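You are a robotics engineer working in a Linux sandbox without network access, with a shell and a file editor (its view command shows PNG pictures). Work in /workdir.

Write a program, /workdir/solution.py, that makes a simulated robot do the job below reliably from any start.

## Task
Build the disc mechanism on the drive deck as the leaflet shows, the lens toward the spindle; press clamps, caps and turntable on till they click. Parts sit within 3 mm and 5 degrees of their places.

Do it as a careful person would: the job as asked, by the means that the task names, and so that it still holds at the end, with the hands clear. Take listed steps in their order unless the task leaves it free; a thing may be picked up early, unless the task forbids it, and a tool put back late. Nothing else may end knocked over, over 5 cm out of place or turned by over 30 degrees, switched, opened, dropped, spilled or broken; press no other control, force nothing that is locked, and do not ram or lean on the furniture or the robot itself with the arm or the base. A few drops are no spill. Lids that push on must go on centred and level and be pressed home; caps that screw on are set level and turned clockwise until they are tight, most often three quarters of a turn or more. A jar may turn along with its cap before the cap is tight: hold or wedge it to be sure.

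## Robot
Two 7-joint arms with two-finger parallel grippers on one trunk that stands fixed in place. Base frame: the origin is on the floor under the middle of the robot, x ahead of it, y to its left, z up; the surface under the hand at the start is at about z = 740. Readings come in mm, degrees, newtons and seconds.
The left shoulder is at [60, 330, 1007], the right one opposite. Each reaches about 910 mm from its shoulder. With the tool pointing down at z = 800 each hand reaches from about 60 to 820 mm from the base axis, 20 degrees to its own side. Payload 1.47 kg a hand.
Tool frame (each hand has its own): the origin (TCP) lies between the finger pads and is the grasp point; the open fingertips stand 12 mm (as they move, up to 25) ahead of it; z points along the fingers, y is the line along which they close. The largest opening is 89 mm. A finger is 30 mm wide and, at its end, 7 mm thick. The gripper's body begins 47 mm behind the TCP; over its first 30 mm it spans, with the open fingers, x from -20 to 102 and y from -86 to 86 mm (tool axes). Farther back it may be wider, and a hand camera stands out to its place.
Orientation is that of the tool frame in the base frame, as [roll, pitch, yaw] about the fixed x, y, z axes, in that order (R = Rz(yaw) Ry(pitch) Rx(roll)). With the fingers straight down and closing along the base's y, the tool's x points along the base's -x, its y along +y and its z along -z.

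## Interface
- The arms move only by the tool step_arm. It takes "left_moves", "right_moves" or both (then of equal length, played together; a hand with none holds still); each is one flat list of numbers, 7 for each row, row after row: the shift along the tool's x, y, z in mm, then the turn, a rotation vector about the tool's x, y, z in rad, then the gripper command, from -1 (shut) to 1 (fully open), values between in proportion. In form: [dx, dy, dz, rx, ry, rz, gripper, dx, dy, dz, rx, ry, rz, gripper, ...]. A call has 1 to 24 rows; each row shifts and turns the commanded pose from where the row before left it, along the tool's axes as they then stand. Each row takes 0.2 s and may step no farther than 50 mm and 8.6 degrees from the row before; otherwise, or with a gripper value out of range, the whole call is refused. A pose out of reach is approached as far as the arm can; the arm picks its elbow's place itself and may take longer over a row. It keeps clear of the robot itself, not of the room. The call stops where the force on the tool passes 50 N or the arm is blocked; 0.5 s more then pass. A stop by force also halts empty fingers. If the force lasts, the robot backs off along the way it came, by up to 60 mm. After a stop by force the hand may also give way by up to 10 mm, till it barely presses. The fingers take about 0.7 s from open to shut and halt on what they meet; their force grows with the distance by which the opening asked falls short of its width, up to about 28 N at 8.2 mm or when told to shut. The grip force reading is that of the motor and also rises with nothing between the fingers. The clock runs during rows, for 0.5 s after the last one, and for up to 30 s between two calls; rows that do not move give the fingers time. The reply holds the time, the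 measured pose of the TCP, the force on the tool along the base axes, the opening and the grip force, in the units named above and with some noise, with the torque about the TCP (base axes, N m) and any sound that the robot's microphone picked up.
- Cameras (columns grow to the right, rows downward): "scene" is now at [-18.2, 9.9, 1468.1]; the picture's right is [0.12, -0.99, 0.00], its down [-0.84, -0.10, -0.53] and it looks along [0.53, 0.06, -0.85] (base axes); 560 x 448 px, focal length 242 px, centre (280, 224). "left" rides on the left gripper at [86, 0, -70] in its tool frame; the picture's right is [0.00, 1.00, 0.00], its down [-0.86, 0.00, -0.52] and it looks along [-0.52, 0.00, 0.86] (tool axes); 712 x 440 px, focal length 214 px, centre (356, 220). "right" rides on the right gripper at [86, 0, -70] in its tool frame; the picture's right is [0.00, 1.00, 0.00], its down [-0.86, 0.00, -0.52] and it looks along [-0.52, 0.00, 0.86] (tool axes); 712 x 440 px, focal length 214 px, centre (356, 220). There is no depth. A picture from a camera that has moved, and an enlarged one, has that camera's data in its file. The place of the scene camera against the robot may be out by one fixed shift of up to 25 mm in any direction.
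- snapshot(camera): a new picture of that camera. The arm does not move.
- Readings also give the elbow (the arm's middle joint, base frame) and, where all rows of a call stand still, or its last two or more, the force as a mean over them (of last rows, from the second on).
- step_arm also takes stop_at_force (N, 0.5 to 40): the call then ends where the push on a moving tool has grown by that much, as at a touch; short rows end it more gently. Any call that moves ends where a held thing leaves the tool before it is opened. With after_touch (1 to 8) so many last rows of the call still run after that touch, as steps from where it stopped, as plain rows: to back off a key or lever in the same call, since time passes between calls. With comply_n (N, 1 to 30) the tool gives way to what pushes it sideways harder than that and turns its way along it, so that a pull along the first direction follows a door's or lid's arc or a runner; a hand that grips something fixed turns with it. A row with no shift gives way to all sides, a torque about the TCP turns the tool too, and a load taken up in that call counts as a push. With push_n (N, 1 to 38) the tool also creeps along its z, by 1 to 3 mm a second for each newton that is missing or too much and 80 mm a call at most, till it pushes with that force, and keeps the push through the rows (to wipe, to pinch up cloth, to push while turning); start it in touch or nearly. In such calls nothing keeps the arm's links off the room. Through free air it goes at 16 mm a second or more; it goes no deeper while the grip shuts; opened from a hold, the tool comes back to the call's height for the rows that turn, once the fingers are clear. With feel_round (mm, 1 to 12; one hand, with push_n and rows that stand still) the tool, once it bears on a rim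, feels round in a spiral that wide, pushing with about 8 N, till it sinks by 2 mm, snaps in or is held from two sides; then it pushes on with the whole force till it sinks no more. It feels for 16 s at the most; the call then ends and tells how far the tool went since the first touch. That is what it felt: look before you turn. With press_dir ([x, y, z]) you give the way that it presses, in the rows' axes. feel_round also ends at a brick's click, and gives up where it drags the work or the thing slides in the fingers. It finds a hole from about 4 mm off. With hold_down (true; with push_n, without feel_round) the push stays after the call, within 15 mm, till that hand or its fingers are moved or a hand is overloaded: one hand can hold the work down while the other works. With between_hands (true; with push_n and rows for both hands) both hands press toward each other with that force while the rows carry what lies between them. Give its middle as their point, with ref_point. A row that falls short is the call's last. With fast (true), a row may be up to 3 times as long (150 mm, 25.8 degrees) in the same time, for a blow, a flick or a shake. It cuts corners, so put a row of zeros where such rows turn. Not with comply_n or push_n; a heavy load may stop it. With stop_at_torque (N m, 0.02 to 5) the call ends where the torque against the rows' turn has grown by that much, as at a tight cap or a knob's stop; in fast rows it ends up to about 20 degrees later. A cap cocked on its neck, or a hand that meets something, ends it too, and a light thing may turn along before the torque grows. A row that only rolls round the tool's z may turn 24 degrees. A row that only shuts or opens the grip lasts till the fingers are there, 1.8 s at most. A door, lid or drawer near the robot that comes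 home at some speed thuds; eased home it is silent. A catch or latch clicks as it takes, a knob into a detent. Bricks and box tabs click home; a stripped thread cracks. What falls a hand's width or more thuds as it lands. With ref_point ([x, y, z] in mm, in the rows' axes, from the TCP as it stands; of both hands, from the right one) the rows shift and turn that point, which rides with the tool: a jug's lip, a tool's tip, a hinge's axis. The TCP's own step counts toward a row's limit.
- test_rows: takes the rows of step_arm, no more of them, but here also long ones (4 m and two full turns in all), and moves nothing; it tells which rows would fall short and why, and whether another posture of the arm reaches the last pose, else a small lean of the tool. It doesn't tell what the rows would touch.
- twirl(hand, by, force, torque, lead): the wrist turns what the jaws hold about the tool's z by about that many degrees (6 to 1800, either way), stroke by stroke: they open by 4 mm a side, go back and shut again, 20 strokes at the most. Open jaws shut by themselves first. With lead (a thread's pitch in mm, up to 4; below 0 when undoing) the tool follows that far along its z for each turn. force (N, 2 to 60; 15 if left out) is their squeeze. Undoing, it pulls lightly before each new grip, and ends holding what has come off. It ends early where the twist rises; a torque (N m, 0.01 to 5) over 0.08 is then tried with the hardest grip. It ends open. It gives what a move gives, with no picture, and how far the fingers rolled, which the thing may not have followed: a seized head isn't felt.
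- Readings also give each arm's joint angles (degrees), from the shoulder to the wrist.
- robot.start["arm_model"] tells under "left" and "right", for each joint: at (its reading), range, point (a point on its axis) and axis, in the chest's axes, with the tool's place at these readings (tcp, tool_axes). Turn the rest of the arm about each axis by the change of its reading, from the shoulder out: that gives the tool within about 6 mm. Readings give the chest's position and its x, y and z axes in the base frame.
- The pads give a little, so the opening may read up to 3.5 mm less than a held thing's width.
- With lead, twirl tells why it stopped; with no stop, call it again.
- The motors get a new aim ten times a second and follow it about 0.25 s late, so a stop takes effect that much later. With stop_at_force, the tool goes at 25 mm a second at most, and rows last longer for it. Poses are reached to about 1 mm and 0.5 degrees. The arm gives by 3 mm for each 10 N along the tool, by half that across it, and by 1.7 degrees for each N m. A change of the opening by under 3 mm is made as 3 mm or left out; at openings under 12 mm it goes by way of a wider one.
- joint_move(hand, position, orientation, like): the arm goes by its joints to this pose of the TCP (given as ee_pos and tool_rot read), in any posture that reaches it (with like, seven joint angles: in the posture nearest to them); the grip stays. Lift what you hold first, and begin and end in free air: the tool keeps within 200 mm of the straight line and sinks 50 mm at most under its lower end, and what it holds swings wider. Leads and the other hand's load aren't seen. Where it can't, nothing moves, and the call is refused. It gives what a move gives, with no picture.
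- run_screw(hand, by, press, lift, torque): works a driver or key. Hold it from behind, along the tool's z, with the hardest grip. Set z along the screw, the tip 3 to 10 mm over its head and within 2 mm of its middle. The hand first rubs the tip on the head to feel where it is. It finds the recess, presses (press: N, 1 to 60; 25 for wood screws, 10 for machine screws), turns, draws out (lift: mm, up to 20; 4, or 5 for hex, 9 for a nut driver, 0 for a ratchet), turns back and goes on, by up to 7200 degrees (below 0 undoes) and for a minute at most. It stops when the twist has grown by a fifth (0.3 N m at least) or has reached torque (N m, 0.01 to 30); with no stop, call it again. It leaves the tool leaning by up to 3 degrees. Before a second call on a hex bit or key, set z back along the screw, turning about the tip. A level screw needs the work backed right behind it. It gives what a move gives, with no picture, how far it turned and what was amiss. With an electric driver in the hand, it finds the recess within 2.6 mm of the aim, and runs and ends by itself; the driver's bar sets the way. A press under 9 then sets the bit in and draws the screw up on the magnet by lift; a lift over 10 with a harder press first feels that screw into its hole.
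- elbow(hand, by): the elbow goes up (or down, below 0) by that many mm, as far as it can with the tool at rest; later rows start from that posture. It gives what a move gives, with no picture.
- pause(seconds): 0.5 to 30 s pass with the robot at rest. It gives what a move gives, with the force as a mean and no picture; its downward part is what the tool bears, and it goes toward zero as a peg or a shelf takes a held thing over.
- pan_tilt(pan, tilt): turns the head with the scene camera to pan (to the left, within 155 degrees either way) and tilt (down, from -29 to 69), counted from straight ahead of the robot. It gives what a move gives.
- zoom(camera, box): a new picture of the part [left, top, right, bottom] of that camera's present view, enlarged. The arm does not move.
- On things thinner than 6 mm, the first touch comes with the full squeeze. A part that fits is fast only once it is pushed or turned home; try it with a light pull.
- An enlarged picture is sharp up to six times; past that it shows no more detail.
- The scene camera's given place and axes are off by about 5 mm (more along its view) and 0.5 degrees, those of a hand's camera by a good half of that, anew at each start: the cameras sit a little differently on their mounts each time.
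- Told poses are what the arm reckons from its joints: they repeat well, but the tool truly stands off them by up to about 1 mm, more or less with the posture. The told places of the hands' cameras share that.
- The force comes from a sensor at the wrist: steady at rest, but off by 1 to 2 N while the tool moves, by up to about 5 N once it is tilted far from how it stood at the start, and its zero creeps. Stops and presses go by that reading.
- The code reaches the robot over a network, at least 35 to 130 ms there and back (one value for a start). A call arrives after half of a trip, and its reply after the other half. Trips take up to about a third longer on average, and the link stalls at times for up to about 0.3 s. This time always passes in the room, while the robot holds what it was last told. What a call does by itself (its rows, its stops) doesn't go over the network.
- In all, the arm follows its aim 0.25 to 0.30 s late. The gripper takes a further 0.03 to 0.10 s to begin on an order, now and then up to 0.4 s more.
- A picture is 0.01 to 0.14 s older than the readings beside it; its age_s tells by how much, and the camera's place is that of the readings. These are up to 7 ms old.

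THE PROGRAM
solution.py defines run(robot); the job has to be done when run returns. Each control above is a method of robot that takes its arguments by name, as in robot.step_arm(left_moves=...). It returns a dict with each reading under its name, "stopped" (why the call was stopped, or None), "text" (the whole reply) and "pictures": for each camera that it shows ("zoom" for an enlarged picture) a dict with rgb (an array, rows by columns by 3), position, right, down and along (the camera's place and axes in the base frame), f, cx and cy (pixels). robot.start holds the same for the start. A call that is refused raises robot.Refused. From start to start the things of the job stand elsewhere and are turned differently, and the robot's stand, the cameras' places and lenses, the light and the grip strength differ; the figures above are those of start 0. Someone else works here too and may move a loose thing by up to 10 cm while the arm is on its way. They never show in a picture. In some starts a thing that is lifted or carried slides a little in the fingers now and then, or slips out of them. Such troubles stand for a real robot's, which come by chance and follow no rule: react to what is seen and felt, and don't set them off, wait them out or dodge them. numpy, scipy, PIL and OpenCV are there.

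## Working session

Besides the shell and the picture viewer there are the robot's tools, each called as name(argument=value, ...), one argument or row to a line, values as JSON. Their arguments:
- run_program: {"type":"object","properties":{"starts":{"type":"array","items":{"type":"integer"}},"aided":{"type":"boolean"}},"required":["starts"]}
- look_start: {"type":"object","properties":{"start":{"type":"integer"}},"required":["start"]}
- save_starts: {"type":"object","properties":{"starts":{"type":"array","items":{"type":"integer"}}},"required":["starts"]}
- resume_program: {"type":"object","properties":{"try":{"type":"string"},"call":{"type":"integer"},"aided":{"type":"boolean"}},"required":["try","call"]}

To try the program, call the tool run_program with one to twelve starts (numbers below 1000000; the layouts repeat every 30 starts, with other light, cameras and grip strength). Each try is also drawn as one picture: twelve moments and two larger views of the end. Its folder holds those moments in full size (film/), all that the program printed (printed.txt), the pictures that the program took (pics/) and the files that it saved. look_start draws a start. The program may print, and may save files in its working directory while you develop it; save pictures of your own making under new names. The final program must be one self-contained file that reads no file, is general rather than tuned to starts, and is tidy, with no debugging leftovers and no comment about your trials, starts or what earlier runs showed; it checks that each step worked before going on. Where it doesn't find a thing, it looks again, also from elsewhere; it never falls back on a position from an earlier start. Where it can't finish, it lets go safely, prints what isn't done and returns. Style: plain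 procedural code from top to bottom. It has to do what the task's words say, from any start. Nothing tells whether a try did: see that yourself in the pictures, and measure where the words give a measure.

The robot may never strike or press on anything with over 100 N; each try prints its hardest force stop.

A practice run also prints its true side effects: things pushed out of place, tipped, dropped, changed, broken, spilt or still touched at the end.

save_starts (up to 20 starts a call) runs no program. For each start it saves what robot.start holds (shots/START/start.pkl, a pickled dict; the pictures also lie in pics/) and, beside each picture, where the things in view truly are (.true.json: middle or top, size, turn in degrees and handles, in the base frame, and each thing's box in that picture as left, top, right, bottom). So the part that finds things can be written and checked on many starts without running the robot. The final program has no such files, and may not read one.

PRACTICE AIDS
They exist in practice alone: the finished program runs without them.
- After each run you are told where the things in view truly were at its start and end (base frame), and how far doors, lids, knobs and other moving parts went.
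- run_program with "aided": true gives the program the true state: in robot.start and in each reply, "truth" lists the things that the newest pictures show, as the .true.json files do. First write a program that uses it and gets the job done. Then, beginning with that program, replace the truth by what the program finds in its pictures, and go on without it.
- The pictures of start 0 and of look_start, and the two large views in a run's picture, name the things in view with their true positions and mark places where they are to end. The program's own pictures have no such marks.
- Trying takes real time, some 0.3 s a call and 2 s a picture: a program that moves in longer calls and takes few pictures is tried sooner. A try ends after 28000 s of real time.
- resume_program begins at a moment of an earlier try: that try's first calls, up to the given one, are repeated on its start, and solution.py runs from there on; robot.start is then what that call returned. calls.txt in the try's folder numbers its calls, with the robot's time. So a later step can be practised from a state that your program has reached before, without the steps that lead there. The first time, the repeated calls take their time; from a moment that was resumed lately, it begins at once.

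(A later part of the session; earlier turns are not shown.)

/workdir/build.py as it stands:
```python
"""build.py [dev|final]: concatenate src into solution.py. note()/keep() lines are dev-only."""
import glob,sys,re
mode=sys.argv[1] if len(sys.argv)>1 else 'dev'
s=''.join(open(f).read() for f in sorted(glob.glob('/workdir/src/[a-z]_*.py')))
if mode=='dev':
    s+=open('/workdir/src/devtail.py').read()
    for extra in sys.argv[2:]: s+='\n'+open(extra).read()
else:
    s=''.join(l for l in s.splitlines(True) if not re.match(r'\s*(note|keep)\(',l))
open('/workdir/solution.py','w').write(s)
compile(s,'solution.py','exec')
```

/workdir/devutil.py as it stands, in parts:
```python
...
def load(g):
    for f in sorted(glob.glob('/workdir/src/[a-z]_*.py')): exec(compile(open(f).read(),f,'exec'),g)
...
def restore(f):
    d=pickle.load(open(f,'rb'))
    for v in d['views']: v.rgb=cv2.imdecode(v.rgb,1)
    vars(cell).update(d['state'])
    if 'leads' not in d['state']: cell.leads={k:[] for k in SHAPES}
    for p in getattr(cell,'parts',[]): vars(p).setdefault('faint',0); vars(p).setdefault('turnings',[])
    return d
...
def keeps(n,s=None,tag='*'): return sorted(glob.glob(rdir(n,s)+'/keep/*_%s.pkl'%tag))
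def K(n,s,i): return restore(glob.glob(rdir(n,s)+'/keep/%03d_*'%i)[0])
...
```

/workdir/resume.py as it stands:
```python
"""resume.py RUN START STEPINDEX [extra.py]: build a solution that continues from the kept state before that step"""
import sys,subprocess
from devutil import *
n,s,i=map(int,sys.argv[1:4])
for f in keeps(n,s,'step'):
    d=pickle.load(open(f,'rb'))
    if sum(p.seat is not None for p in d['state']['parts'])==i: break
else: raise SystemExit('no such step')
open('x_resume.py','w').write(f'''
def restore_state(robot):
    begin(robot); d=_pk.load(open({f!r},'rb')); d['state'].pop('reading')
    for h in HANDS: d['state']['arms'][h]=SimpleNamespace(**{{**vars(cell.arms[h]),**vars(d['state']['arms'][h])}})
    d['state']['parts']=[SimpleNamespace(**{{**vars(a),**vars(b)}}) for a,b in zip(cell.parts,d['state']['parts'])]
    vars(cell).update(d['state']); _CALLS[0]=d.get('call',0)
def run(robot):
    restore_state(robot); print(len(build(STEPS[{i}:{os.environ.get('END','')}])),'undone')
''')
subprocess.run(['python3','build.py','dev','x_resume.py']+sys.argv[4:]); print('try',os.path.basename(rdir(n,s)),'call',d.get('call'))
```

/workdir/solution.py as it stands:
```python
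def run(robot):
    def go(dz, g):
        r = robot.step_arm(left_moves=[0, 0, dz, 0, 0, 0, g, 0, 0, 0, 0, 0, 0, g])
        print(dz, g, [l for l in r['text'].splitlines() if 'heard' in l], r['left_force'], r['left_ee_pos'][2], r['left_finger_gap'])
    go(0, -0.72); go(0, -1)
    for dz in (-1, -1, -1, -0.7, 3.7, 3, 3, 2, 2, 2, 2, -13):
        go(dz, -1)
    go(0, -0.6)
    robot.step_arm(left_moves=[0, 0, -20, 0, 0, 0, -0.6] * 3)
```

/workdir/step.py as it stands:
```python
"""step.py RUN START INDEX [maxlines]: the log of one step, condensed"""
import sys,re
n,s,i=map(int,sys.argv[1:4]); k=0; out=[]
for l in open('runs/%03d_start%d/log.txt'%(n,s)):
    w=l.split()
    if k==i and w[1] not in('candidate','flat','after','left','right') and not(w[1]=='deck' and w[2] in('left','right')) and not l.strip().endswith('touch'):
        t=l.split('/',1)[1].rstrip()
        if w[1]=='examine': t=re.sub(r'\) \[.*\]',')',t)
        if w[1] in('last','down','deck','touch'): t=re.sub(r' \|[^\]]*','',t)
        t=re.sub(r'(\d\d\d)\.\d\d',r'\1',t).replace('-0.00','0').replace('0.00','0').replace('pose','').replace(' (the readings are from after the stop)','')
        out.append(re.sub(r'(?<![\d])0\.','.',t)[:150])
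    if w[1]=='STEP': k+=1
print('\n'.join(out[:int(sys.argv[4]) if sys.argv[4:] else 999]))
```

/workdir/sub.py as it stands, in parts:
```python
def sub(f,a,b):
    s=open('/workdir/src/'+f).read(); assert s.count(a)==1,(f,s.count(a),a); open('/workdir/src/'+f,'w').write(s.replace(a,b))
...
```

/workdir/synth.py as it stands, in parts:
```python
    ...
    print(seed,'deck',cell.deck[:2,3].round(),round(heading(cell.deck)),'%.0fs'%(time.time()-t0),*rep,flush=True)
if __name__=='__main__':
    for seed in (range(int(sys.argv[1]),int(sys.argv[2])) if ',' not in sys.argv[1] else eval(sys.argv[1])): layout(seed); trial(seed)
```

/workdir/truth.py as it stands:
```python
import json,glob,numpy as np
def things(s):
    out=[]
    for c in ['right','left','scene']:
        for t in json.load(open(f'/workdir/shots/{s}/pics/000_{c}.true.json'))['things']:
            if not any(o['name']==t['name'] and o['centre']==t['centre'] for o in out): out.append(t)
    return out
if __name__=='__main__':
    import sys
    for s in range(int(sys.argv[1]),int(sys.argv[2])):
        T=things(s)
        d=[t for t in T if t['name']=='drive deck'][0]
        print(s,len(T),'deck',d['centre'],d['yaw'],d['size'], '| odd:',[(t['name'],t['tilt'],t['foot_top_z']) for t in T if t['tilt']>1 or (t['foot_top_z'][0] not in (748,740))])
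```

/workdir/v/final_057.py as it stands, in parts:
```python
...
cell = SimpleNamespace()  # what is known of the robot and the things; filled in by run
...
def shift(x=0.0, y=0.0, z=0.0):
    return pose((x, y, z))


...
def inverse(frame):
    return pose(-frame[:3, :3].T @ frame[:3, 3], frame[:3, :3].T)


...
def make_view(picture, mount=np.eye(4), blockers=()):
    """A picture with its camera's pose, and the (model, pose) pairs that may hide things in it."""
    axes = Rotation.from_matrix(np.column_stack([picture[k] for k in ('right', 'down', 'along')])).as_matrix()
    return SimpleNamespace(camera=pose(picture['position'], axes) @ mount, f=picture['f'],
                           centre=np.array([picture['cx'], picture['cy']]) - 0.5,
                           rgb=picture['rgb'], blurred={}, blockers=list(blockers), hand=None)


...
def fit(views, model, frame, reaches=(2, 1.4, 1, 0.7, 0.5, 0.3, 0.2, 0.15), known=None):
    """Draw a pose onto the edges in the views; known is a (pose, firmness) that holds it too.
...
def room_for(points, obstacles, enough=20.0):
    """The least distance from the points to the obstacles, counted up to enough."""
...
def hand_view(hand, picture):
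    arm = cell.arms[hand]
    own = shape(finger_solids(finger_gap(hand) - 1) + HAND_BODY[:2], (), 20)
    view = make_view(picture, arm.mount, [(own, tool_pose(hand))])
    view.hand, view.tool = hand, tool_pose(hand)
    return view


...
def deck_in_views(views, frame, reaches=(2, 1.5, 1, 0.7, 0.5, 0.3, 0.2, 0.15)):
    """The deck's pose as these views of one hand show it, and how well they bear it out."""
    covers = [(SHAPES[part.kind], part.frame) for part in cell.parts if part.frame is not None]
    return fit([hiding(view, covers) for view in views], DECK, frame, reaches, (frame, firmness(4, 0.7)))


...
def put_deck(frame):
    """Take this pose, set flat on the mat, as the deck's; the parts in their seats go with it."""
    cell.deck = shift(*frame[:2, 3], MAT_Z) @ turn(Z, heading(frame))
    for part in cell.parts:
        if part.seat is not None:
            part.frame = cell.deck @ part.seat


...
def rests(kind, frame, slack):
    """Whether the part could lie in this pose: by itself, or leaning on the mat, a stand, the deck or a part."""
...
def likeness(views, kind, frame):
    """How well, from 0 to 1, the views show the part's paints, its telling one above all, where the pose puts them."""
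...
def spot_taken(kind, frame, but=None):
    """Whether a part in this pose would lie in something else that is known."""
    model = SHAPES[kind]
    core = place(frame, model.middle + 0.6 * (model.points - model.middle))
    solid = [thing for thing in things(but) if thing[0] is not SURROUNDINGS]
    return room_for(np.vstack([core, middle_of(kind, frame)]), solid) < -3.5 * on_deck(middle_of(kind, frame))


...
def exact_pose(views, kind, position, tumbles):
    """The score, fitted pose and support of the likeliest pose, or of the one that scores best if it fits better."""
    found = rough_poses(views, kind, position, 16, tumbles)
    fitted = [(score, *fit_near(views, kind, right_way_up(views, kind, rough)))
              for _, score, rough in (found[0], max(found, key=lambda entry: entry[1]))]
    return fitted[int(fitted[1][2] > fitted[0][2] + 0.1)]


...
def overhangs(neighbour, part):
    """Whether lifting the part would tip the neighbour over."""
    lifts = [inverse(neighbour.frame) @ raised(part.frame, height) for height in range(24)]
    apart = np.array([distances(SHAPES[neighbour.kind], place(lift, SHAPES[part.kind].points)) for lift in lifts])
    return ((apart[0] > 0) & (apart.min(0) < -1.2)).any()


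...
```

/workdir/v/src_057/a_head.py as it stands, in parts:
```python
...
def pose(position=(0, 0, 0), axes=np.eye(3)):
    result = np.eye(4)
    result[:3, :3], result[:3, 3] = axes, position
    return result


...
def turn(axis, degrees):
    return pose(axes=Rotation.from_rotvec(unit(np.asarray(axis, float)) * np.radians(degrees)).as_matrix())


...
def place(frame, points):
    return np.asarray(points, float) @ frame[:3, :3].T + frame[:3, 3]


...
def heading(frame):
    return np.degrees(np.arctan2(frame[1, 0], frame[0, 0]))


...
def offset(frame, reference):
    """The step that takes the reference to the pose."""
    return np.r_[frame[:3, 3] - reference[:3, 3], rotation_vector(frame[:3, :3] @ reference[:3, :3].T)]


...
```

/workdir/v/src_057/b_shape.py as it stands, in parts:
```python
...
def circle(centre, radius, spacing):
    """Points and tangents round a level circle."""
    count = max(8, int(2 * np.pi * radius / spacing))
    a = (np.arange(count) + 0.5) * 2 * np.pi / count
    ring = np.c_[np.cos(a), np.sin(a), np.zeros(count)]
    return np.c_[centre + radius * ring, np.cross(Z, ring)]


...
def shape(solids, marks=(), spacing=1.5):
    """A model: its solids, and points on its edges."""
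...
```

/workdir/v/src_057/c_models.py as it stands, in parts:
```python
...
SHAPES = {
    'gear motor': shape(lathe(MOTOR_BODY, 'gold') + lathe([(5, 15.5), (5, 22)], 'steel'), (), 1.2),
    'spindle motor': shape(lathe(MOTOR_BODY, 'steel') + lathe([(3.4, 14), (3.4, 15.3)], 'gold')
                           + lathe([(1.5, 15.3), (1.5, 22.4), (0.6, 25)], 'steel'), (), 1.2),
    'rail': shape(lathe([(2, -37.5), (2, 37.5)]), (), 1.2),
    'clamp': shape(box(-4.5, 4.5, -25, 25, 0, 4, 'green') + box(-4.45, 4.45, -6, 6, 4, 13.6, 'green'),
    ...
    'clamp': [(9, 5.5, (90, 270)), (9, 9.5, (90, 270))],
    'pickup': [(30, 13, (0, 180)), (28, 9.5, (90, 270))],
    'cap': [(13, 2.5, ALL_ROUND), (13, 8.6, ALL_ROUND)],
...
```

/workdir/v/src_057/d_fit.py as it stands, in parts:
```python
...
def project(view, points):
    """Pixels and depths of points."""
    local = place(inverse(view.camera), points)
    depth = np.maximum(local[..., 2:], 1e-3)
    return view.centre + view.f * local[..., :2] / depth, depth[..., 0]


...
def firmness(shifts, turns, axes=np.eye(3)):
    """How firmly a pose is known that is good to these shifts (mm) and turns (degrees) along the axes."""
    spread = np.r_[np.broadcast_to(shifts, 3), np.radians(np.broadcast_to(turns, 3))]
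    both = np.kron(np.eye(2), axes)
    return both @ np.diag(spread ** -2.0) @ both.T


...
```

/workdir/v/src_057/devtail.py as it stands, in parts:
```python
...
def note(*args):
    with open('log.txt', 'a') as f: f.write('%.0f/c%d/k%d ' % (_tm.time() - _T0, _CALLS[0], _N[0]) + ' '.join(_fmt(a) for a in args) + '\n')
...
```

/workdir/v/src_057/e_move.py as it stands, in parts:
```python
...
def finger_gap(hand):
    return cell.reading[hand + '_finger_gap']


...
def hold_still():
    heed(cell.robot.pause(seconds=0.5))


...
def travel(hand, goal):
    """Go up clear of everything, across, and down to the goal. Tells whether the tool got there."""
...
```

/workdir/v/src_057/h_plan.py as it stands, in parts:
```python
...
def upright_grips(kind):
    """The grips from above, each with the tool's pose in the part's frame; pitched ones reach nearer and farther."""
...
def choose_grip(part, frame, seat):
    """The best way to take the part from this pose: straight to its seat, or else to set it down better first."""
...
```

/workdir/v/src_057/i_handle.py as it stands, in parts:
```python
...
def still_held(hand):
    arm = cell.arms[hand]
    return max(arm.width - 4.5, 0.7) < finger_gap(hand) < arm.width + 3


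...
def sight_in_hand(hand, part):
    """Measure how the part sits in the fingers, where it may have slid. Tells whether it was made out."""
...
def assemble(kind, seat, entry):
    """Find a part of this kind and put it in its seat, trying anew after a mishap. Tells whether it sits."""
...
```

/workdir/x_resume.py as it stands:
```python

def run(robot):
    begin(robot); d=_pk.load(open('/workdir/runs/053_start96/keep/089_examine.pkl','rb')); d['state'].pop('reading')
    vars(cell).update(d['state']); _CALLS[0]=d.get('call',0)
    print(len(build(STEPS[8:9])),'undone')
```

```bash
cd /workdir && cp v/final_057.py solution.py; python3 step.py 59 217 7 30 | cut -c1-200; echo; grep -c "left the tool" runs/0[2-5]*/log.txt | grep -v ":0" | tr '\n' ' ' | sed 's/runs\///g; s/\/log.txt//g'; echo; grep -h "slipped" runs/0[2-5]*/printed.txt | sort | uniq -c; for r in 024 025 026 031 036 037 040 046 047 050 057 058; do grep -H slipped runs/${r}_*/printed.txt; done | sed 's/runs\///; s/\/printed.txt:The//; s/ slipped.*//' | tr '\n' ';'
```

```text
c409/k55 examine pickup 7.42 .57 .96 ([420 -336 748] z[.02 -.43 .90] h-72.7) 0
c409/k55 planned []
c409/k55 plan right 5.38 42 True ([421 -353 781] z[-.02 .43 -.90] h-72.7)
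c414/k55 last look .87 [.29 -.57 -.02]
c416/k56 down [-.37 -.18 .15] [.60 .30 .20]
c418/k56 gripped 30 25.60 [0 0 2.80] [.73 -.68 .05 | .33 .01 .02]
c424/k56 in hand [.64 .64] [.31 -.11 .46 | -.01 1.52 .01]
c426/k57 deck .58 [.09 .04 -.02]
c430/k58 lowered [.60 .56 .19 | .34 .01 -.30] [.30 -.10 3.40]
c435/k58 deck .58 [.05 .08 -.04]
c435/k59 sits [.78 .40 .26] [-.75 .88 .22 | .19 -.33 .19]
c435/k60 STEP pickup True

020_start13:4 020_start17:1 020_start18:1 020_start32:1 020_start40:1 021_start18:1 022_start18:1 023_start18:1 024_start15:1 024_start31:1 024_start33:2 024_start39:1 025_start37:1 025_start38:1 025_start42:1 025_start46:2 026_start47:1 026_start62:1 026_start65:7 028_start44:2 031_start47:1 031_start73:3 031_start74:2 037_start91:1 037_start92:1 040_start101:1 040_start103:1 040_start108:1 046_start122:2 046_start126:4 046_start152:1 046_start315:1 055_start411:2 055_start413:1 056_start428:2 056_start440:1 
     13 The blue gear slipped out of the fingers; looking for it.
     23 The cap slipped out of the fingers; looking for it.
     29 The clamp slipped out of the fingers; looking for it.
     14 The cream gear slipped out of the fingers; looking for it.
     39 The gear motor slipped out of the fingers; looking for it.
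     14 The orange gear slipped out of the fingers; looking for it.
     23 The pickup slipped out of the fingers; looking for it.
     33 The rail slipped out of the fingers; looking for it.
     21 The spindle motor slipped out of the fingers; looking for it.
     11 The turntable slipped out of the fingers; looking for it.
     15 The white gear slipped out of the fingers; looking for it.
026_start62 pickup;026_start65 gear motor;026_start65 spindle motor;026_start65 cap;031_start73 gear motor;031_start73 gear motor;031_start73 pickup;031_start74 pickup;037_start92 white gear;046_start122 spindle motor;046_start122 pickup;046_start126 pickup;046_start126 pickup;046_start152 rail;046_start315 white gear;057_start50 rail;057_start50 white gear;057_start52 pickup;057_start52 blue gear;057_start59 spindle motor;057_start59 rail;058_start217 pickup;
```

```bash
cd /workdir && python3 - <<'E'
import glob,re,numpy as np,collections
P=[]; slides=collections.Counter(); n=collections.Counter()
for f in sorted(glob.glob('runs/0[2-5]*/log.txt')):
    run=f.split('/')[1]
    if run[:3] not in ('024','025','026','031','036','037','040','046','048','050','059'): continue
    kind=None; out=[]; first=False
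    for l in open(f):
        m=re.search(r' examine ([a-z ]+?) -?\d',l)
        if m: kind=m[1]
        if ' gripped ' in l: first=True; g=l.split()[2:4]
        if ' in hand ' in l and first:
            first=False
            v=[float(x) for x in re.findall(r'-?\d+\.\d+',l.split('in hand')[1])]
            if len(v)<8: continue
            d=np.array(v[-6:]); n[kind]+=1
            if kind=='pickup': P.append(d)
            if np.linalg.norm(d[:3])>2.2 or abs(d[4])>6: out.append('%s slid[%.0f %.0f|%.0f]'%(kind[:6],d[0],d[2],d[4])); slides[kind]+=1
        if 'left the tool' in l: out.append('%s OUT(%s,%sN)'%(kind[:6],'J' if 'joint_move' in l else 'a',g[1]))
    if out: print(run[:3]+run[9:].rjust(4),'; '.join(out))
P=np.array(P); print(len(P),P.mean(0).round(2),P.std(0).round(2))
E
```

```text
024  15 pickup OUT(J,28.20N)
024  31 rail OUT(J,25.60N)
024  32 orange slid[1 -4|-0]
024  33 orange OUT(J,28.40N); orange slid[1 -4|0]; cap OUT(a,28.10N)
024  39 gear m OUT(a,28.30N)
025  37 turnta OUT(J,27.60N)
025  38 turnta OUT(J,28.10N)
025  42 white  OUT(a,25.00N)
025  46 pickup OUT(a,25.50N); pickup OUT(a,26.80N)
025  49 cap slid[2 4|2]
026  44 gear m slid[-1 3|1]
026  47 rail OUT(a,27.40N)
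026  62 gear m slid[-0 4|-0]; pickup OUT(J,25.40N)
026  65 gear m OUT(J,25.30N); spindl OUT(J,25.20N); spindl OUT(a,25.90N); rail OUT(a,27.90N); pickup OUT(a,26.20N); cap OUT(J,24.50N); cap OUT(a,24.50N)
031  47 rail OUT(a,25.50N); clamp slid[-2 4|-1]
031  73 gear m OUT(J,28.10N); gear m OUT(J,25.20N); pickup OUT(J,25.90N); cream  slid[2 -4|2]
031  74 pickup OUT(a,26.10N); pickup OUT(a,26.10N)
037  91 gear m OUT(a,25.70N)
037  92 pickup slid[-0 3|0]; white  OUT(J,28.50N)
040 101 gear m OUT(a,25.90N)
040 103 gear m OUT(a,25.30N)
040 104 white  slid[1 -3|1]
040 108 gear m OUT(a,25.60N)
046 122 spindl OUT(J,27.80N); pickup OUT(J,25.50N)
046 126 spindl slid[-0 3|0]; pickup OUT(J,26.00N); pickup OUT(a,26.30N); pickup OUT(a,25.90N); pickup OUT(J,25.40N); orange slid[-1 4|-0]
046 135 gear m slid[-1 4|-1]
046 152 rail OUT(a,27.40N)
046 315 spindl slid[-0 3|1]; white  OUT(a,28.10N)
83 [ 0.21  0.01 -0.14 -0.    0.52  0.  ] [0.46 0.17 0.49 0.01 1.08 0.02]
```

```bash
cd /workdir; python3 - <<'E'
import glob,re
for f in sorted(glob.glob('runs/0[1-5]*/log.txt')):
    kind=None; show=0
    for l in open(f):
        m=re.search(r' examine ([a-z ]+?) -?\d',l)
        if m: kind=m[1]; show=0
        if ' gripped ' in l and kind=='pickup' and 26<float(l.split()[2])<28.8: show=1; o=[f.split('/')[1],l.split()[2]]
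        elif show and ('lowered' in l or ' sits' in l): o.append(l.split(None,1)[1].strip()[:75])
        elif show and 'STEP' in l: print(*o,l.split()[-1]); show=0
E
sed -n '/^def release_gap/,/^def best_spots/p' src/h_plan.py | head -170
```

```text
def release_gap(width):
    return max(width + 5, LEAST_GAP)


def drop_gap(width):
    return min(width + 12, FULL_GAP)


def best_seating(hand, part, seat, grip):
    """The cost of setting the part in with this grip, and the part's pose on the deck for that."""
    found = []
    for home in seat_poses(part.kind, seat):
        key = (hand, *(home @ grip.tool)[:3].round(2).ravel())
        if key not in cell.seatings:
            tool = cell.deck @ release_pose(home, grip.width) @ grip.tool
            room = finger_room(tool, (grip.width, release_gap(grip.width)), part)[0]
            ease = room + 5 * (grip.width == RAIL_LENGTH)
            cell.seatings[key] = 6 / ease + strain(hand, tool, part) if room > 0.4 else np.inf
        found.append((cell.seatings[key], home))
    return min(found, key=lambda entry: entry[0])


def best_taking(hand, part, tool, width):
    """The cost of taking the part with the tool in this pose, and the opening to come down with."""
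    found = []
    for spare in (12, 8, 5):
        opening = min(max(width + spare, LEAST_GAP), FULL_GAP)
        room, height = finger_room(tool, (width, opening), part)
        if room > 0.8 and height > {RAIL_WIDTH: -0.9, RAIL_LENGTH: -0.2}.get(width, 0.3):
            found.append((8 / room + (16 / spare if width > 4 else spare / 4), opening))
    if not found:
        return np.inf, None
    return min(found)[0] + strain(hand, tool, part), min(found)[1]


def past_trouble(part, hand, tool):
    """The cost that earlier failures lay on this hand, and on grips that are turned or as deep as this one."""
    return sum(1.5 + 3 * (angle(tool[:3, 1], failed[:3, 1]) < 25) + 1.2 * (abs(tool[2, 3] - failed[2, 3]) < 1.2)
               for by, failed in part.failed if by == hand)


def times_turned(part, frame, width):
    """How often the part has been taken across this width from such a tilt, only to be set down again."""
    return sum(width == across and abs(tilt - angle(frame[:3, 2], Z)) < 20 for across, tilt in part.turnings)


def choose_grip(part, frame, seat):
    """The best way to take the part from this pose: straight to its seat, or else to set it down better first."""
    upright = [grip for grip in upright_grips(part.kind) if (frame @ grip.tool)[2, 2] < -0.75]
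    best = SimpleNamespace(cost=np.inf)
    for direct in (True, False) if seat is not None else (False,):
        detour = 0 if direct else 12
        grips = upright + ([] if direct or best.cost < detour else righting_grips(part, frame))
        for grip, hand in product(sorted(grips, key=lambda grip: grip.cost), HANDS):
            tool = frame @ grip.tool
            cost = detour + grip.cost + cell.arms[hand].parked + past_trouble(part, hand, tool)
            if cost + 3.5 > best.cost or np.linalg.norm(from_shoulder(hand, tool[:3, 3])[:2]) > 820:
                continue
            seating, home = 1 + 4 * times_turned(part, frame, grip.width), None
            if direct:
                seating, home = best_seating(hand, part, seat, grip)
            if cost + seating + 2.5 >= best.cost:
                continue
            taking, opening = best_taking(hand, part, tool, grip.width)
            if cost + seating + taking < best.cost:
                best = SimpleNamespace(cost=cost + seating + taking, hand=hand, tool=grip.tool, width=grip.width,
                                       opening=opening, home=home)
    return best if best.cost < np.inf else None


def free_spots(hand, part, held, width, reach):
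    """Tool poses, with their strain, that set the part down on the mat within this reach of the other arm's shoulder.

    Spots that are near, have room and lie far from the table's edge come first.
    """
    over_spot, tried = setting_down(part.kind, held, width)[1], []
    grid = np.mgrid[-130:131:10, -350:351:10, 0:1].reshape(3, -1).T
    grid = grid[np.linalg.norm(from_shoulder(other(hand), place(cell.mat, grid))[:, :2], axis=1) < reach]
    spots, risk = place(cell.mat, grid), 3 * np.maximum(-50 - grid[:, 0], 0)
    room = np.min([distances(model, place(inverse(frame), spots + 5 * Z)) for model, frame in things(part)], axis=0)
    for index in np.argsort(np.linalg.norm(spots - part.frame[:3, 3], axis=1) - 10 * np.minimum(room, 60) + risk):
        spot = spots[index]
        if room[index] > SHAPES[part.kind].radius + 6 and all(np.linalg.norm(spot - before) > 35 for before in tried):
            tried.append(spot)
            tools = [pose(spot) @ turn(Z, degrees) @ over_spot for degrees in ALL_ROUND]
            rated = [(strain(hand, tool, part), tool) for tool in tools
                     if finger_room(tool, (width, drop_gap(width)), part)[0] > 4]
            rated = sorted((entry for entry in rated if entry[0] < np.inf), key=lambda entry: entry[0])
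            while rated:
                yield rated[0]
                rated = [entry for entry in rated if angle(entry[1][:3, 1], rated[0][1][:3, 1]) > 80]


def rated_spots(hand, part, held, width, seat, reach):
    """A few free spots, each with its cost, the tool's pose and whether the part goes straight home from there."""
    found, onward = [], {}
    for cost, tool in free_spots(hand, part, held, width, reach):
        frame = landed(part.kind, tool @ held)
        key = tuple(frame[:3, 0 if part.kind in ('clamp', 'pickup') else 2:].round(1).ravel())
        if key in onward:  # the grip found for another spot may not do here
            cost += 2
        else:
            onward[key] = choose_grip(part, frame, seat)
        if onward[key]:
            found.append((cost + onward[key].cost, tool, onward[key].home is not None))
        if len(found) > 2 and min(entry[0] for entry in found) < 12 + len(onward):
            break
    return found


def best_spots(hand, part, held, width, seat):
```

```bash
cd /workdir && export OMP_NUM_THREADS=1 OPENBLAS_NUM_THREADS=1 && sed -n '/^def upright_grips/,/^def righting_grips/p' src/h_plan.py; sed -n '/^def over_origin/,/^def /p' src/h_plan.py; grep -n "^def overlay" -A8 devutil.py; python3 step.py 59 216 7 4 | cut -c1-120; ls runs/059_start216/keep | sed -n 52,62p | tr '\n' ' '
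```

```text
def upright_grips(kind):
    """The grips from above, each with the tool's pose in the part's frame; pitched ones reach nearer and farther."""
    upright, step = (turn(Y, -90), 3) if kind == 'rail' else (np.eye(4), 5)
    grips = []
    for rank, (width, height, yaws) in enumerate(HOLDS[kind]):
        ways = [(aside, 0) for aside in (np.arange(2.5, 44, 2.5) if width == RAIL_WIDTH else (4, 7.5, 11.5))]
        if rank == 0 and kind != 'rail':
            ways += [(8, -10), (10, -20)]
        ways = [(0, 0)] + [(side * aside, side * pitch) for aside, pitch in ways for side in (-1, 1)]
        grips += [SimpleNamespace(tool=upright @ turn(Z, degrees) @ over_origin(height, width, aside, pitch),
                                  width=width, cost=abs(aside) / 3 + abs(pitch) / 5 + step * rank)
                  for degrees in yaws for aside, pitch in ways]
    return grips


def crossings(kind, frame):
    """Where fingers can close across a part that lies anyhow: the direction, the width and the point of the part."""
    if kind == 'rail':
        found = [(frame[:3, 2], RAIL_LENGTH, 0 * Z)]
    elif kind == 'clamp':
        found = [(frame[:3, 1], 50, 2 * Z), (frame[:3, 1], 12, 9 * Z), (frame[:3, 2], 14, 7 * Z),
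                 (frame[:3, 0], 9, 5 * Z), (frame[:3, 2], 4.2, (0, 20, 2)), (frame[:3, 2], 4.2, (0, -20, 2))]
    elif kind == 'pickup':
        found = [(frame[:3, 0], 28, 9 * Z), (frame[:3, 1], 52, 10 * Z)]
    else:
        widest, hold = max(SHAPES[kind].cones, key=lambda cone: cone[2] + cone[4]), HOLDS[kind][0]
        places = [(2 * widest[2], (widest[3] + widest[5]) / 2 * Z)]
        if hold[0] < 2 * widest[2]:
            places.append((hold[0], (hold[1] + 5) * Z))
        on_end = abs(frame[2, 2]) > 0.99
        across = frame[:3, 0] if on_end else unit(np.cross(frame[:3, 2], Z))
        found = [(turn(frame[:3, 2], degrees)[:3, :3] @ across, *spot)
                 for degrees in (range(0, 180, 30) if on_end else (0, -20, 20)) for spot in places]
        if kind in ('cap', 'gear motor'):
            found.append((frame[:3, 2], round(SHAPES[kind].high[2]), SHAPES[kind].middle[2] * Z))
        elif kind != 'spindle motor':  # a disc, by its upper rim
            found.append((frame[:3, 2], 4.5, (widest[2] - 1) * unit(frame[2, :3] * (1 - Z)) + places[0][1]))
    level = [(across, width, point) for across, width, point in found if abs(across[2]) < (0.5 if width > 5 else 0.75)]
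    return [(side * across, width, point) for across, width, point in level for side in (-1, 1)]


def deepest(tool, width, obstacles, margin):
    """How far, up to 7 mm, the fingers can go on from this pose and stay this much over the ground."""
    fingers, depth = np.vstack([finger_points(width)[::3], finger_points(width + 5)]), 7
    while depth > 0:
        points = place(tool @ shift(z=depth), fingers)
        lack = -over_ground(points - margin * Z)
        lack = lack if lack > 0 else 1 - room_for(place(tool @ shift(z=depth), finger_points(width + 5)), obstacles, 2)
        if lack <= 0:
            break
        depth -= max(lack, 0.3)
    return depth


def righting_grips(part, frame):
def over_origin(height, width, aside, pitch):
    """The tool over the origin, moved aside and pitched about its lower corner, which is at this height."""
    corner = -15 * np.sign(pitch)
    return shift(aside, 0, height) @ DOWN @ shift(x=corner) @ turn(Y, pitch) @ shift(-corner, 0, -tip_ahead(width))


def upright_grips(kind):
11:def overlay(view,items,gain=1.0,reach=None,crop=None,size=None):
12-    im=np.clip(view.rgb.astype('f4')*gain,0,255).astype('u1').copy(); allp=[]
13-    for model,frame in items:
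14-        e=edges_in_view(view,model,frame)
15-        if len(e)<1: continue
16-        px,_=project(view,place(frame,e[:,:3])); allp.append(px)
17-        q=match_edges(view,e,frame,reach)[3] if reach else np.ones(len(e))
18-        for p,w in zip(px,q): cv2.circle(im,(int(round(p[0]*16)),int(round(p[1]*16))),14,(255,0,255) if w<.4 else (0,255,0),-1,cv2.LINE_AA,4)
19-    if crop and allp:
c415/k55 examine pickup 7.39 .54 .94 ([420 -301 747] z[.06 -.01 1.00] h172.8) 0
c415/k55 planned []
c415/k55 plan right 4.92 42 True ([421 -301 785] z[0 0 -1.00] h-7.3)
c419/k55 last look .88 [-.02 -.19 .01]
052_held.pkl 053_deck.pkl 054_step.pkl 055_examine.pkl 056_last.pkl 057_held.pkl 058_deck.pkl 059_deck.pkl 060_placed.pkl 061_step.pkl 062_examine.pkl 
```

```bash
cd /workdir && export OMP_NUM_THREADS=1 OPENBLAS_NUM_THREADS=1 && python3 - <<'E'
from devutil import *
fr=next(p for p in (K(59,216,56),cell.parts)[1] if p.kind=='pickup').frame
vs=K(59,216,55)['views']+K(59,216,56)['views']+K(59,217,56)['views']
ims=[]
for i,v in enumerate(vs):
    if i==3: fr=next(p for p in cell.parts if p.kind=='pickup').frame
    f=fit([v],SHAPES['pickup'],fr,FROM_NEAR,(fr,firmness(1,1)))[0]
    px=project(v,place(f,SHAPES['pickup'].points))[0]; lo=np.maximum(px.min(0)-25,0).astype(int); hi=(px.max(0)+25).astype(int)
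    s=min(640/(hi-lo)[0],440/(hi-lo)[1]); im=cv2.resize(v.rgb[lo[1]:hi[1],lo[0]:hi[0],::-1],None,fx=s,fy=s,interpolation=cv2.INTER_CUBIC)
    for y in (-28,-26,26,28):
        for x in (-10,0,10):
            p=(project(v,place(f,[[x,y,11.9]]))[0][0]-lo+.5)*s-.5; cv2.circle(im,tuple(int(round(a)) for a in p),2,(0,0,255) if y>0 else (255,0,0),-1)
    c=np.zeros((445,645,3),'u1'); c[:im.shape[0],:im.shape[1]]=im; ims.append(c)
cv2.imwrite('v/a.png',np.vstack([np.hstack(ims[:2]),np.hstack(ims[2:])]))
E
```

```text
(no output)
```

View /workdir/v/a.png

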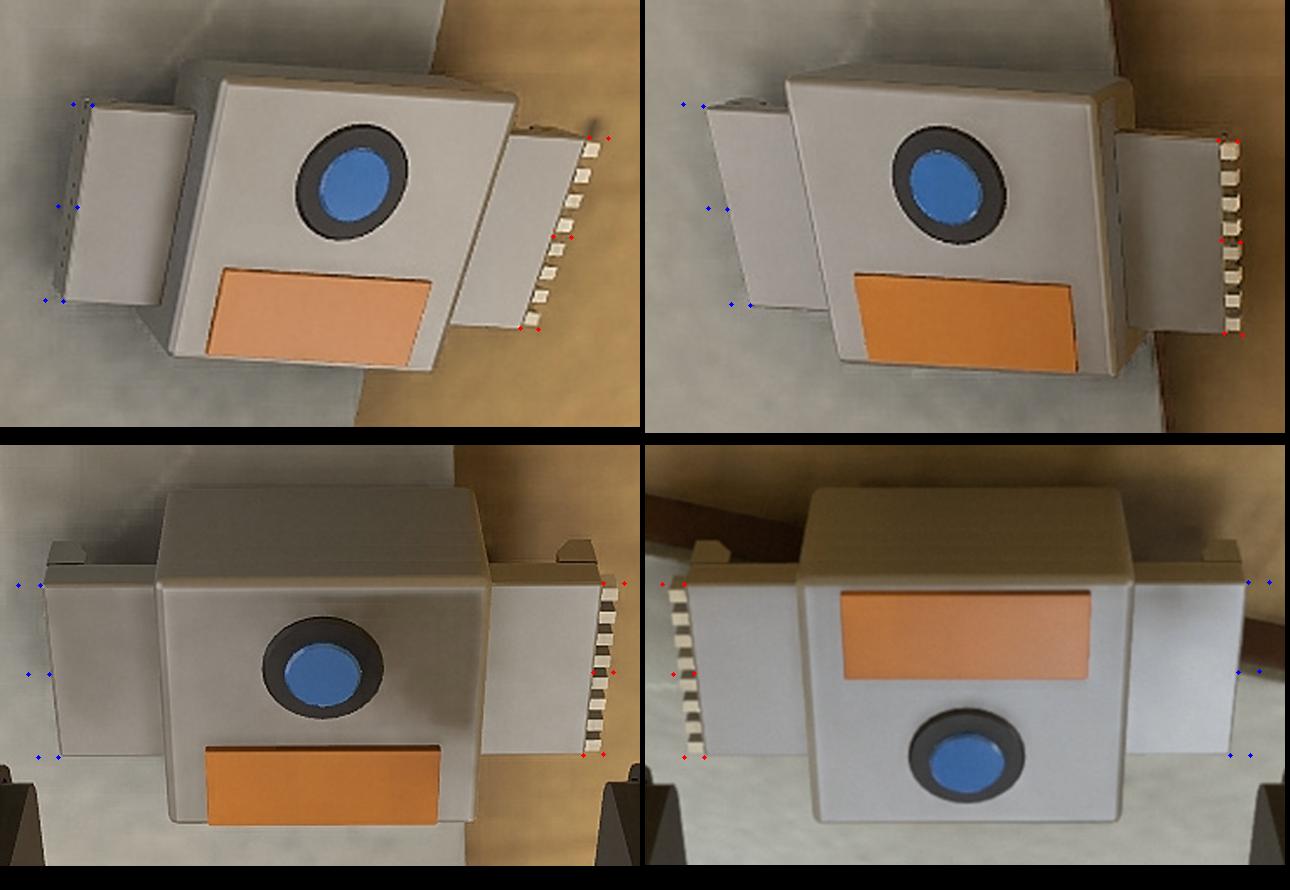

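```bash
cd /workdir && export OMP_NUM_THREADS=1 OPENBLAS_NUM_THREADS=1 && cat > x_grip.py <<'E'

_TURN = [0]
_carry = carry
def carry(part, plan, seat, entry):
    _TURN[0] += 1
    HOLDS['pickup'] = [[(52, 3, (0, 180)), (30, 12.3, (0, 180))], [(30, 13, (0, 180)), (28, 9.5, (90, 270))]][_TURN[0] % 2]
    upright_grips.cache_clear(); cell.seatings = {}; part.failed = []; part.turnings = []
    plan = choose_grip(part, part.frame, seat) or plan
    note('TRIAL', _TURN[0], plan.width, plan.home is not None)
    return _carry(part, plan, seat, entry)
def set_in(hand, part, home, entry):
    arm = cell.arms[hand]; first = arm.grip.copy()
    for x, y, a in ((-20, -290, 35), (-40, -170, -20), (0, -300, 10)):
        if still_held(hand):
            spot = place(cell.mat, [x, y, 75])
            travel(hand, pose(spot) @ turn(Z, heading(arm.taken_at) + 180 + a) @ DOWN)
    hold_still()
    if still_held(hand):
        sight_in_hand(hand, part)
    note('RESULT', arm.width, finger_gap(hand), still_held(hand), offset(arm.grip, first))
    return False
def build(steps):
    for _ in range(2):
        assemble(*steps[0])
    return []
E
python3 resume.py 46 126 7 x_grip.py
```

```text
try 046_start126 call 402
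```

resume_program(
  try="046_start126",
  call=402,
)

```text
start 126: the program crashed; ended at 510 s after 6 calls; force stops 0; side effects: none; picture: runs/065_start126/film.png
truly, at the start (base frame, mm): drive deck middle [476.0, 24.0, 777.0], turned -3.0 degrees; silver spindle motor middle [340.0, -153.0, 760.0], turned 37.0 degrees; gold gear motor middle [291.0, -262.0, 759.0], turned 48.0 degrees; gold gear motor middle [320.0, -12.0, 759.0], turned 79.0 degrees; large cream gear middle [465.0, 426.0, 755.0], turned 179.0 degrees; white gear middle [300.0, 359.0, 755.0], turned -36.0 degrees; orange gear middle [493.0, 245.0, 755.0], turned -138.0 degrees; small blue gear middle [315.0, 434.0, 755.0], turned -134.0 degrees; steel guide rail middle [473.0, -194.0, 750.0], turned 92.0 degrees; steel guide rail middle [535.0, -280.0, 750.0], turned 34.0 degrees; laser pickup middle [421.0, -301.0, 757.0], turned 173.0 degrees; red gear cap middle [338.0, 478.0, 746.0], turned 84.0 degrees; red gear cap middle [333.0, 247.0, 754.0], turned 12.0 degrees; green rail clamp middle [271.0, -133.0, 752.0], turned -175.0 degrees; green rail clamp middle [407.0, -233.0, 752.0], turned -174.0 degrees; black turntable middle [274.0, -30.0, 755.0], turned 72.0 degrees
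truly, at the end (base frame, mm): drive deck middle [476.0, 24.0, 777.0], turned -3.0 degrees; silver spindle motor middle [477.0, 14.0, 780.0], turned 97.0 degrees; gold gear motor middle [386.0, -16.0, 779.0], turned 120.0 degrees; gold gear motor middle [565.0, 57.0, 779.0], turned 105.0 degrees; large cream gear middle [465.0, 426.0, 755.0], turned 179.0 degrees; white gear middle [301.0, 359.0, 755.0], turned -36.0 degrees; orange gear middle [493.0, 245.0, 755.0], turned -138.0 degrees; small blue gear middle [315.0, 434.0, 755.0], turned -134.0 degrees; steel guide rail middle [538.0, -10.0, 780.0], turned 177.0 degrees; steel guide rail middle [541.0, 30.0, 780.0], turned 177.0 degrees; laser pickup middle [421.0, -301.0, 757.0], turned 173.0 degrees; red gear cap middle [338.0, 478.0, 746.0], turned 84.0 degrees; red gear cap middle [333.0, 247.0, 754.0], turned 12.0 degrees; green rail clamp middle [506.0, 12.0, 789.0], turned -3.0 degrees; green rail clamp middle [574.0, 8.0, 789.0], turned 177.0 degrees; black turntable middle [274.0, -30.0, 755.0], turned 72.0 degrees
Traceback (most recent call last):
  File "solution.py", line 2269, in run
    restore_state(robot); print(len(build(STEPS[7:])),'undone')
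                                    ~~~~~^^^^^^^^^^^
  File "solution.py", line 2294, in build
    assemble(*steps[0])
    ~~~~~~~~^^^^^^^^^^^
  File "solution.py", line 2096, in assemble
    elif plan and carry(part, plan, seat, entry):
                  ~~~~~^^^^^^^^^^^^^^^^^^^^^^^^^
  File "solution.py", line 2277, in carry
    upright_grips.cache_clear(); cell.seatings = {}; part.failed = []; part.turnings = []
    ^^^^^^^^^^^^^^^^^^^^^^^^^
AttributeError: 'function' object has no attribute 'cache_clear'
```

```bash
cd /workdir && export OMP_NUM_THREADS=1 OPENBLAS_NUM_THREADS=1 && sed -i 's/upright_grips.cache_clear(); //' x_grip.py && python3 resume.py 46 126 7 x_grip.py
```

```text
try 046_start126 call 402
```

resume_program(
  try="046_start126",
  call=402,
)

```text
start 126: the program ran to its end; ended at 2476 s after 1449 calls; force stops 0; side effects: none; picture: runs/066_start126/film.png
truly, at the start (base frame, mm): drive deck middle [476.0, 24.0, 777.0], turned -3.0 degrees; silver spindle motor middle [340.0, -153.0, 760.0], turned 37.0 degrees; gold gear motor middle [291.0, -262.0, 759.0], turned 48.0 degrees; gold gear motor middle [320.0, -12.0, 759.0], turned 79.0 degrees; large cream gear middle [465.0, 426.0, 755.0], turned 179.0 degrees; white gear middle [300.0, 359.0, 755.0], turned -36.0 degrees; orange gear middle [493.0, 245.0, 755.0], turned -138.0 degrees; small blue gear middle [315.0, 434.0, 755.0], turned -134.0 degrees; steel guide rail middle [473.0, -194.0, 750.0], turned 92.0 degrees; steel guide rail middle [535.0, -280.0, 750.0], turned 34.0 degrees; laser pickup middle [421.0, -301.0, 757.0], turned 173.0 degrees; red gear cap middle [338.0, 478.0, 746.0], turned 84.0 degrees; red gear cap middle [333.0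, 247.0, 754.0], turned 12.0 degrees; green rail clamp middle [271.0, -133.0, 752.0], turned -175.0 degrees; green rail clamp middle [407.0, -233.0, 752.0], turned -174.0 degrees; black turntable middle [274.0, -30.0, 755.0], turned 72.0 degrees
truly, at the end (base frame, mm): drive deck middle [476.0, 24.0, 777.0], turned -3.0 degrees; silver spindle motor middle [477.0, 14.0, 780.0], turned 97.0 degrees; gold gear motor middle [386.0, -16.0, 779.0], turned 120.0 degrees; gold gear motor middle [565.0, 57.0, 779.0], turned 105.0 degrees; white gear middle [301.0, 359.0, 755.0], turned -36.0 degrees; orange gear middle [493.0, 245.0, 755.0], turned -138.0 degrees; small blue gear middle [315.0, 434.0, 755.0], turned -134.0 degrees; steel guide rail middle [539.0, -10.0, 780.0], turned 177.0 degrees; steel guide rail middle [541.0, 30.0, 780.0], turned 177.0 degrees; laser pickup middle [413.0, -235.0, 757.0], turned -60.0 degrees; red gear cap middle [338.0, 478.0, 746.0], turned 84.0 degrees; red gear cap middle [333.0, 247.0, 754.0], turned 12.0 degrees; green rail clamp middle [506.0, 12.0, 789.0], turned -3.0 degrees; green rail clamp middle [574.0, 8.0, 789.0], turned 177.0 degrees; black turntable middle [274.0, -30.0, 755.0], turned 72.0 degrees; pale grey work mat middle [432.0, 65.0, 750.0], turned -93.0 degrees
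The pickup slipped out of the fingers; looking for it.
The pickup slipped out of the fingers; looking for it.
The pickup slipped out of the fingers; looking for it.
The pickup slipped out of the fingers; looking for it.
The pickup slipped out of the fingers; looking for it.
The pickup slipped out of the fingers; looking for it.
The pickup slipped out of the fingers; looking for it.
The pickup slipped out of the fingers; looking for it.
0 undone
```

```bash
cd /workdir && grep "RESULT\|left the tool" runs/066_start126/log.txt | cut -d' ' -f2- | sed 's/RESULT //; s/-0\.0[0-9]/0/g; s/0\.0[0-9]/0/g; s/ *!call [0-9]* //; s/stopped.*left the tool/OUT/' | tr '\n' ';'
```

```text
30 30 True [0.53 0 -0.54 | 0 -0.10 0];52 52.00 True [0.19 -0.32 0.18 | 0 0.97 0];30 30 True [0.58 0 -0.22 | 0 0.90 0];52 52.00 True [-0.13 -0.32 -0.16 | 0 -0.22 0];30 30 True [0 0 -0.10 | 0 0.83 0];52 52.00 True [0.11 -0.36 0 | 0 0.40 0];30 30 True [0.48 -0.27 -0.30 | 0 1.02 0];52 52.00 True [-0.21 -0.10 0 | 0 0.19 0];30 30 True [-0.14 0.17 -0.20 | 0 0.40 0];joint_move OUT ;52 0 False [0 0 0 | 0 0 0];30 30 True [0.60 0 -0.50 | 0 0.22 0];52 52.00 True [-0.15 -0.46 0.16 | 0 0 0];30 30 True [0 0 -0.21 | 0 0.58 0];52 52.00 True [0.10 0 -0.10 | 0 0 0];30 30 True [0 0 -0.45 | 0 0.49 0];joint_move OUT ;52 0 False [0 0 0 | 0 0 0];30 30 True [0.40 0.15 -0.22 | 0 0.21 0];52 52.00 True [0.13 0.10 0 | 0 0.45 0];joint_move OUT ;30 0 False [0 0 0 | 0 0 0];52 52.00 True [-0.50 0.44 0.10 | 0 0.65 0];step_arm OUT ;52 52.00 True [0.42 0 3.83 | 0 0.82 0];30 30 True [-0.16 0.21 -0.26 | 0 0.49 0];52 52.00 True [0.28 0 0.25 | 0 0.23 0];30 30 True [-0.20 0 -0.54 | 0 0.36 0];52 52.00 True [-0.36 -0.21 -0.19 | 0 0 0];30 30 True [0.22 0 -0.50 | 0 0.60 0];52 52.00 True [0.13 0.22 -0.21 | 0 0.30 0];30 30 True [0.11 0.18 -0.35 |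 0 0.57 0];52 52.00 True [-0.37 -0.33 -0.13 | 0 0.23 0];joint_move OUT ;30 0 False [0 0 0 | 0 0 0];52 52.00 True [-0.70 0 2.69 | 0 0.30 0];30 30 True [0.42 0.16 -0.14 | 0 0.65 0];joint_move OUT ;52 0 False [0 0 0 | 0 0 0];30 30 True [0.15 0 -0.48 | 0 0.26 0];joint_move OUT ;52 0 False [0 0 0 | 0 0 0];joint_move OUT ;30 0 False [0 0 0 | 0 0 0];52 52.00 True [0.32 0 0.13 | 0 0.23 0];30 30 True [0.33 0.20 -0.28 | 0 0.60 0];step_arm OUT ;30 30 True [0.29 0.14 -0.22 | 0 0.60 0];52 52.00 True [0.20 0 0 | 0 0 0];joint_move OUT ;30 0 False [0 0 0 | 0 0 0];52 52.00 True [0.26 -0.20 0.19 | 0 0.82 0];30 30 True [0.64 0.12 -0.43 | 0 0.79 0];52 52.00 True [0.40 -0.12 0.24 | 0 0 0];
```

```bash
cd /workdir && export OMP_NUM_THREADS=1 OPENBLAS_NUM_THREADS=1 && cp v/final_057.py solution.py && python3 - <<'E'
from sub import sub
sub('c_models.py',"'pickup': [(30, 13, (0, 180)), (28, 9.5, (90, 270))],","'pickup': [(52, 3, (0, 180)), (30, 12.5, (0, 180)), (28, 9.5, (90, 270))],")
E
cat > q22.py <<'E'
from devutil import *
import json,devutil
for f in keeps(59,217,'step'):
    restore(f)
    if sum(p.seat is not None for p in cell.parts)==7: break
def V(n,hand='right'):
    j=json.load(open('runs/058_start217/pics/%d_zoom.json'%n)); j['rgb']=cv2.imread('runs/058_start217/pics/%d_zoom.png'%n)[:,:,::-1].copy()
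    return hand_view(hand,j) if 0 else SimpleNamespace(**{**vars(make_view(j,cell.arms[hand].mount)),'hand':hand})
if __name__=='__main__':
    vs=[V(484),V(487)]
    deck,s=deck_in_views(vs,cell.deck); print(offset(deck,cell.deck).round(2),s); put_deck(deck)
    def show(t,f,*a):
        l=inverse(cell.deck)@f; print(t,l[:3,3].round(1),l[:3,2].round(2),round(heading(l)),np.round(a,2),'rests',rests('pickup',f,2.5),'taken',spot_taken('pickup',f,cell.parts[7]),'like %.2f'%likeness(vs,'pickup',f))
    p=place(cell.deck,[70,-10,35])
    sc,f,su=exact_pose(vs,'pickup',p,1200); show('found',f,sc,su)
    g=cell.deck@shift(74,-11,24)@turn(Z,-4)@turn(X,-12)
    f,su=fit(vs,SHAPES['pickup'],g,(4,3,2,1.4,1,.7,.5,.3,.2,.15)); show('guided',f,su); np.save('v/hooked.npy',inverse(cell.deck)@f)
    cell.parts[7].frame=f; cell.seatings={}
    print([ (round(room_for(place(f,SHAPES['pickup'].points),[(SHAPES[q.kind],q.frame)]),1),overhangs(q,cell.parts[7])) for q in cell.parts if q.kind=='rail'])
E
python3 q22.py
```

```text
[ 0.52  1.51 -1.06 -0.   -0.01 -0.01] 0.6067789366954448
found [ 73.8 -13.   22.7] [0.03 0.24 0.97] -4 [8.07 0.64] rests True taken False like 0.88
guided [ 73.9 -11.9  22.6] [0.02 0.19 0.98] -4 [0.54] rests True taken False like 0.89
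[(np.float64(-0.4), np.True_), (np.float64(-0.0), np.False_)]
```

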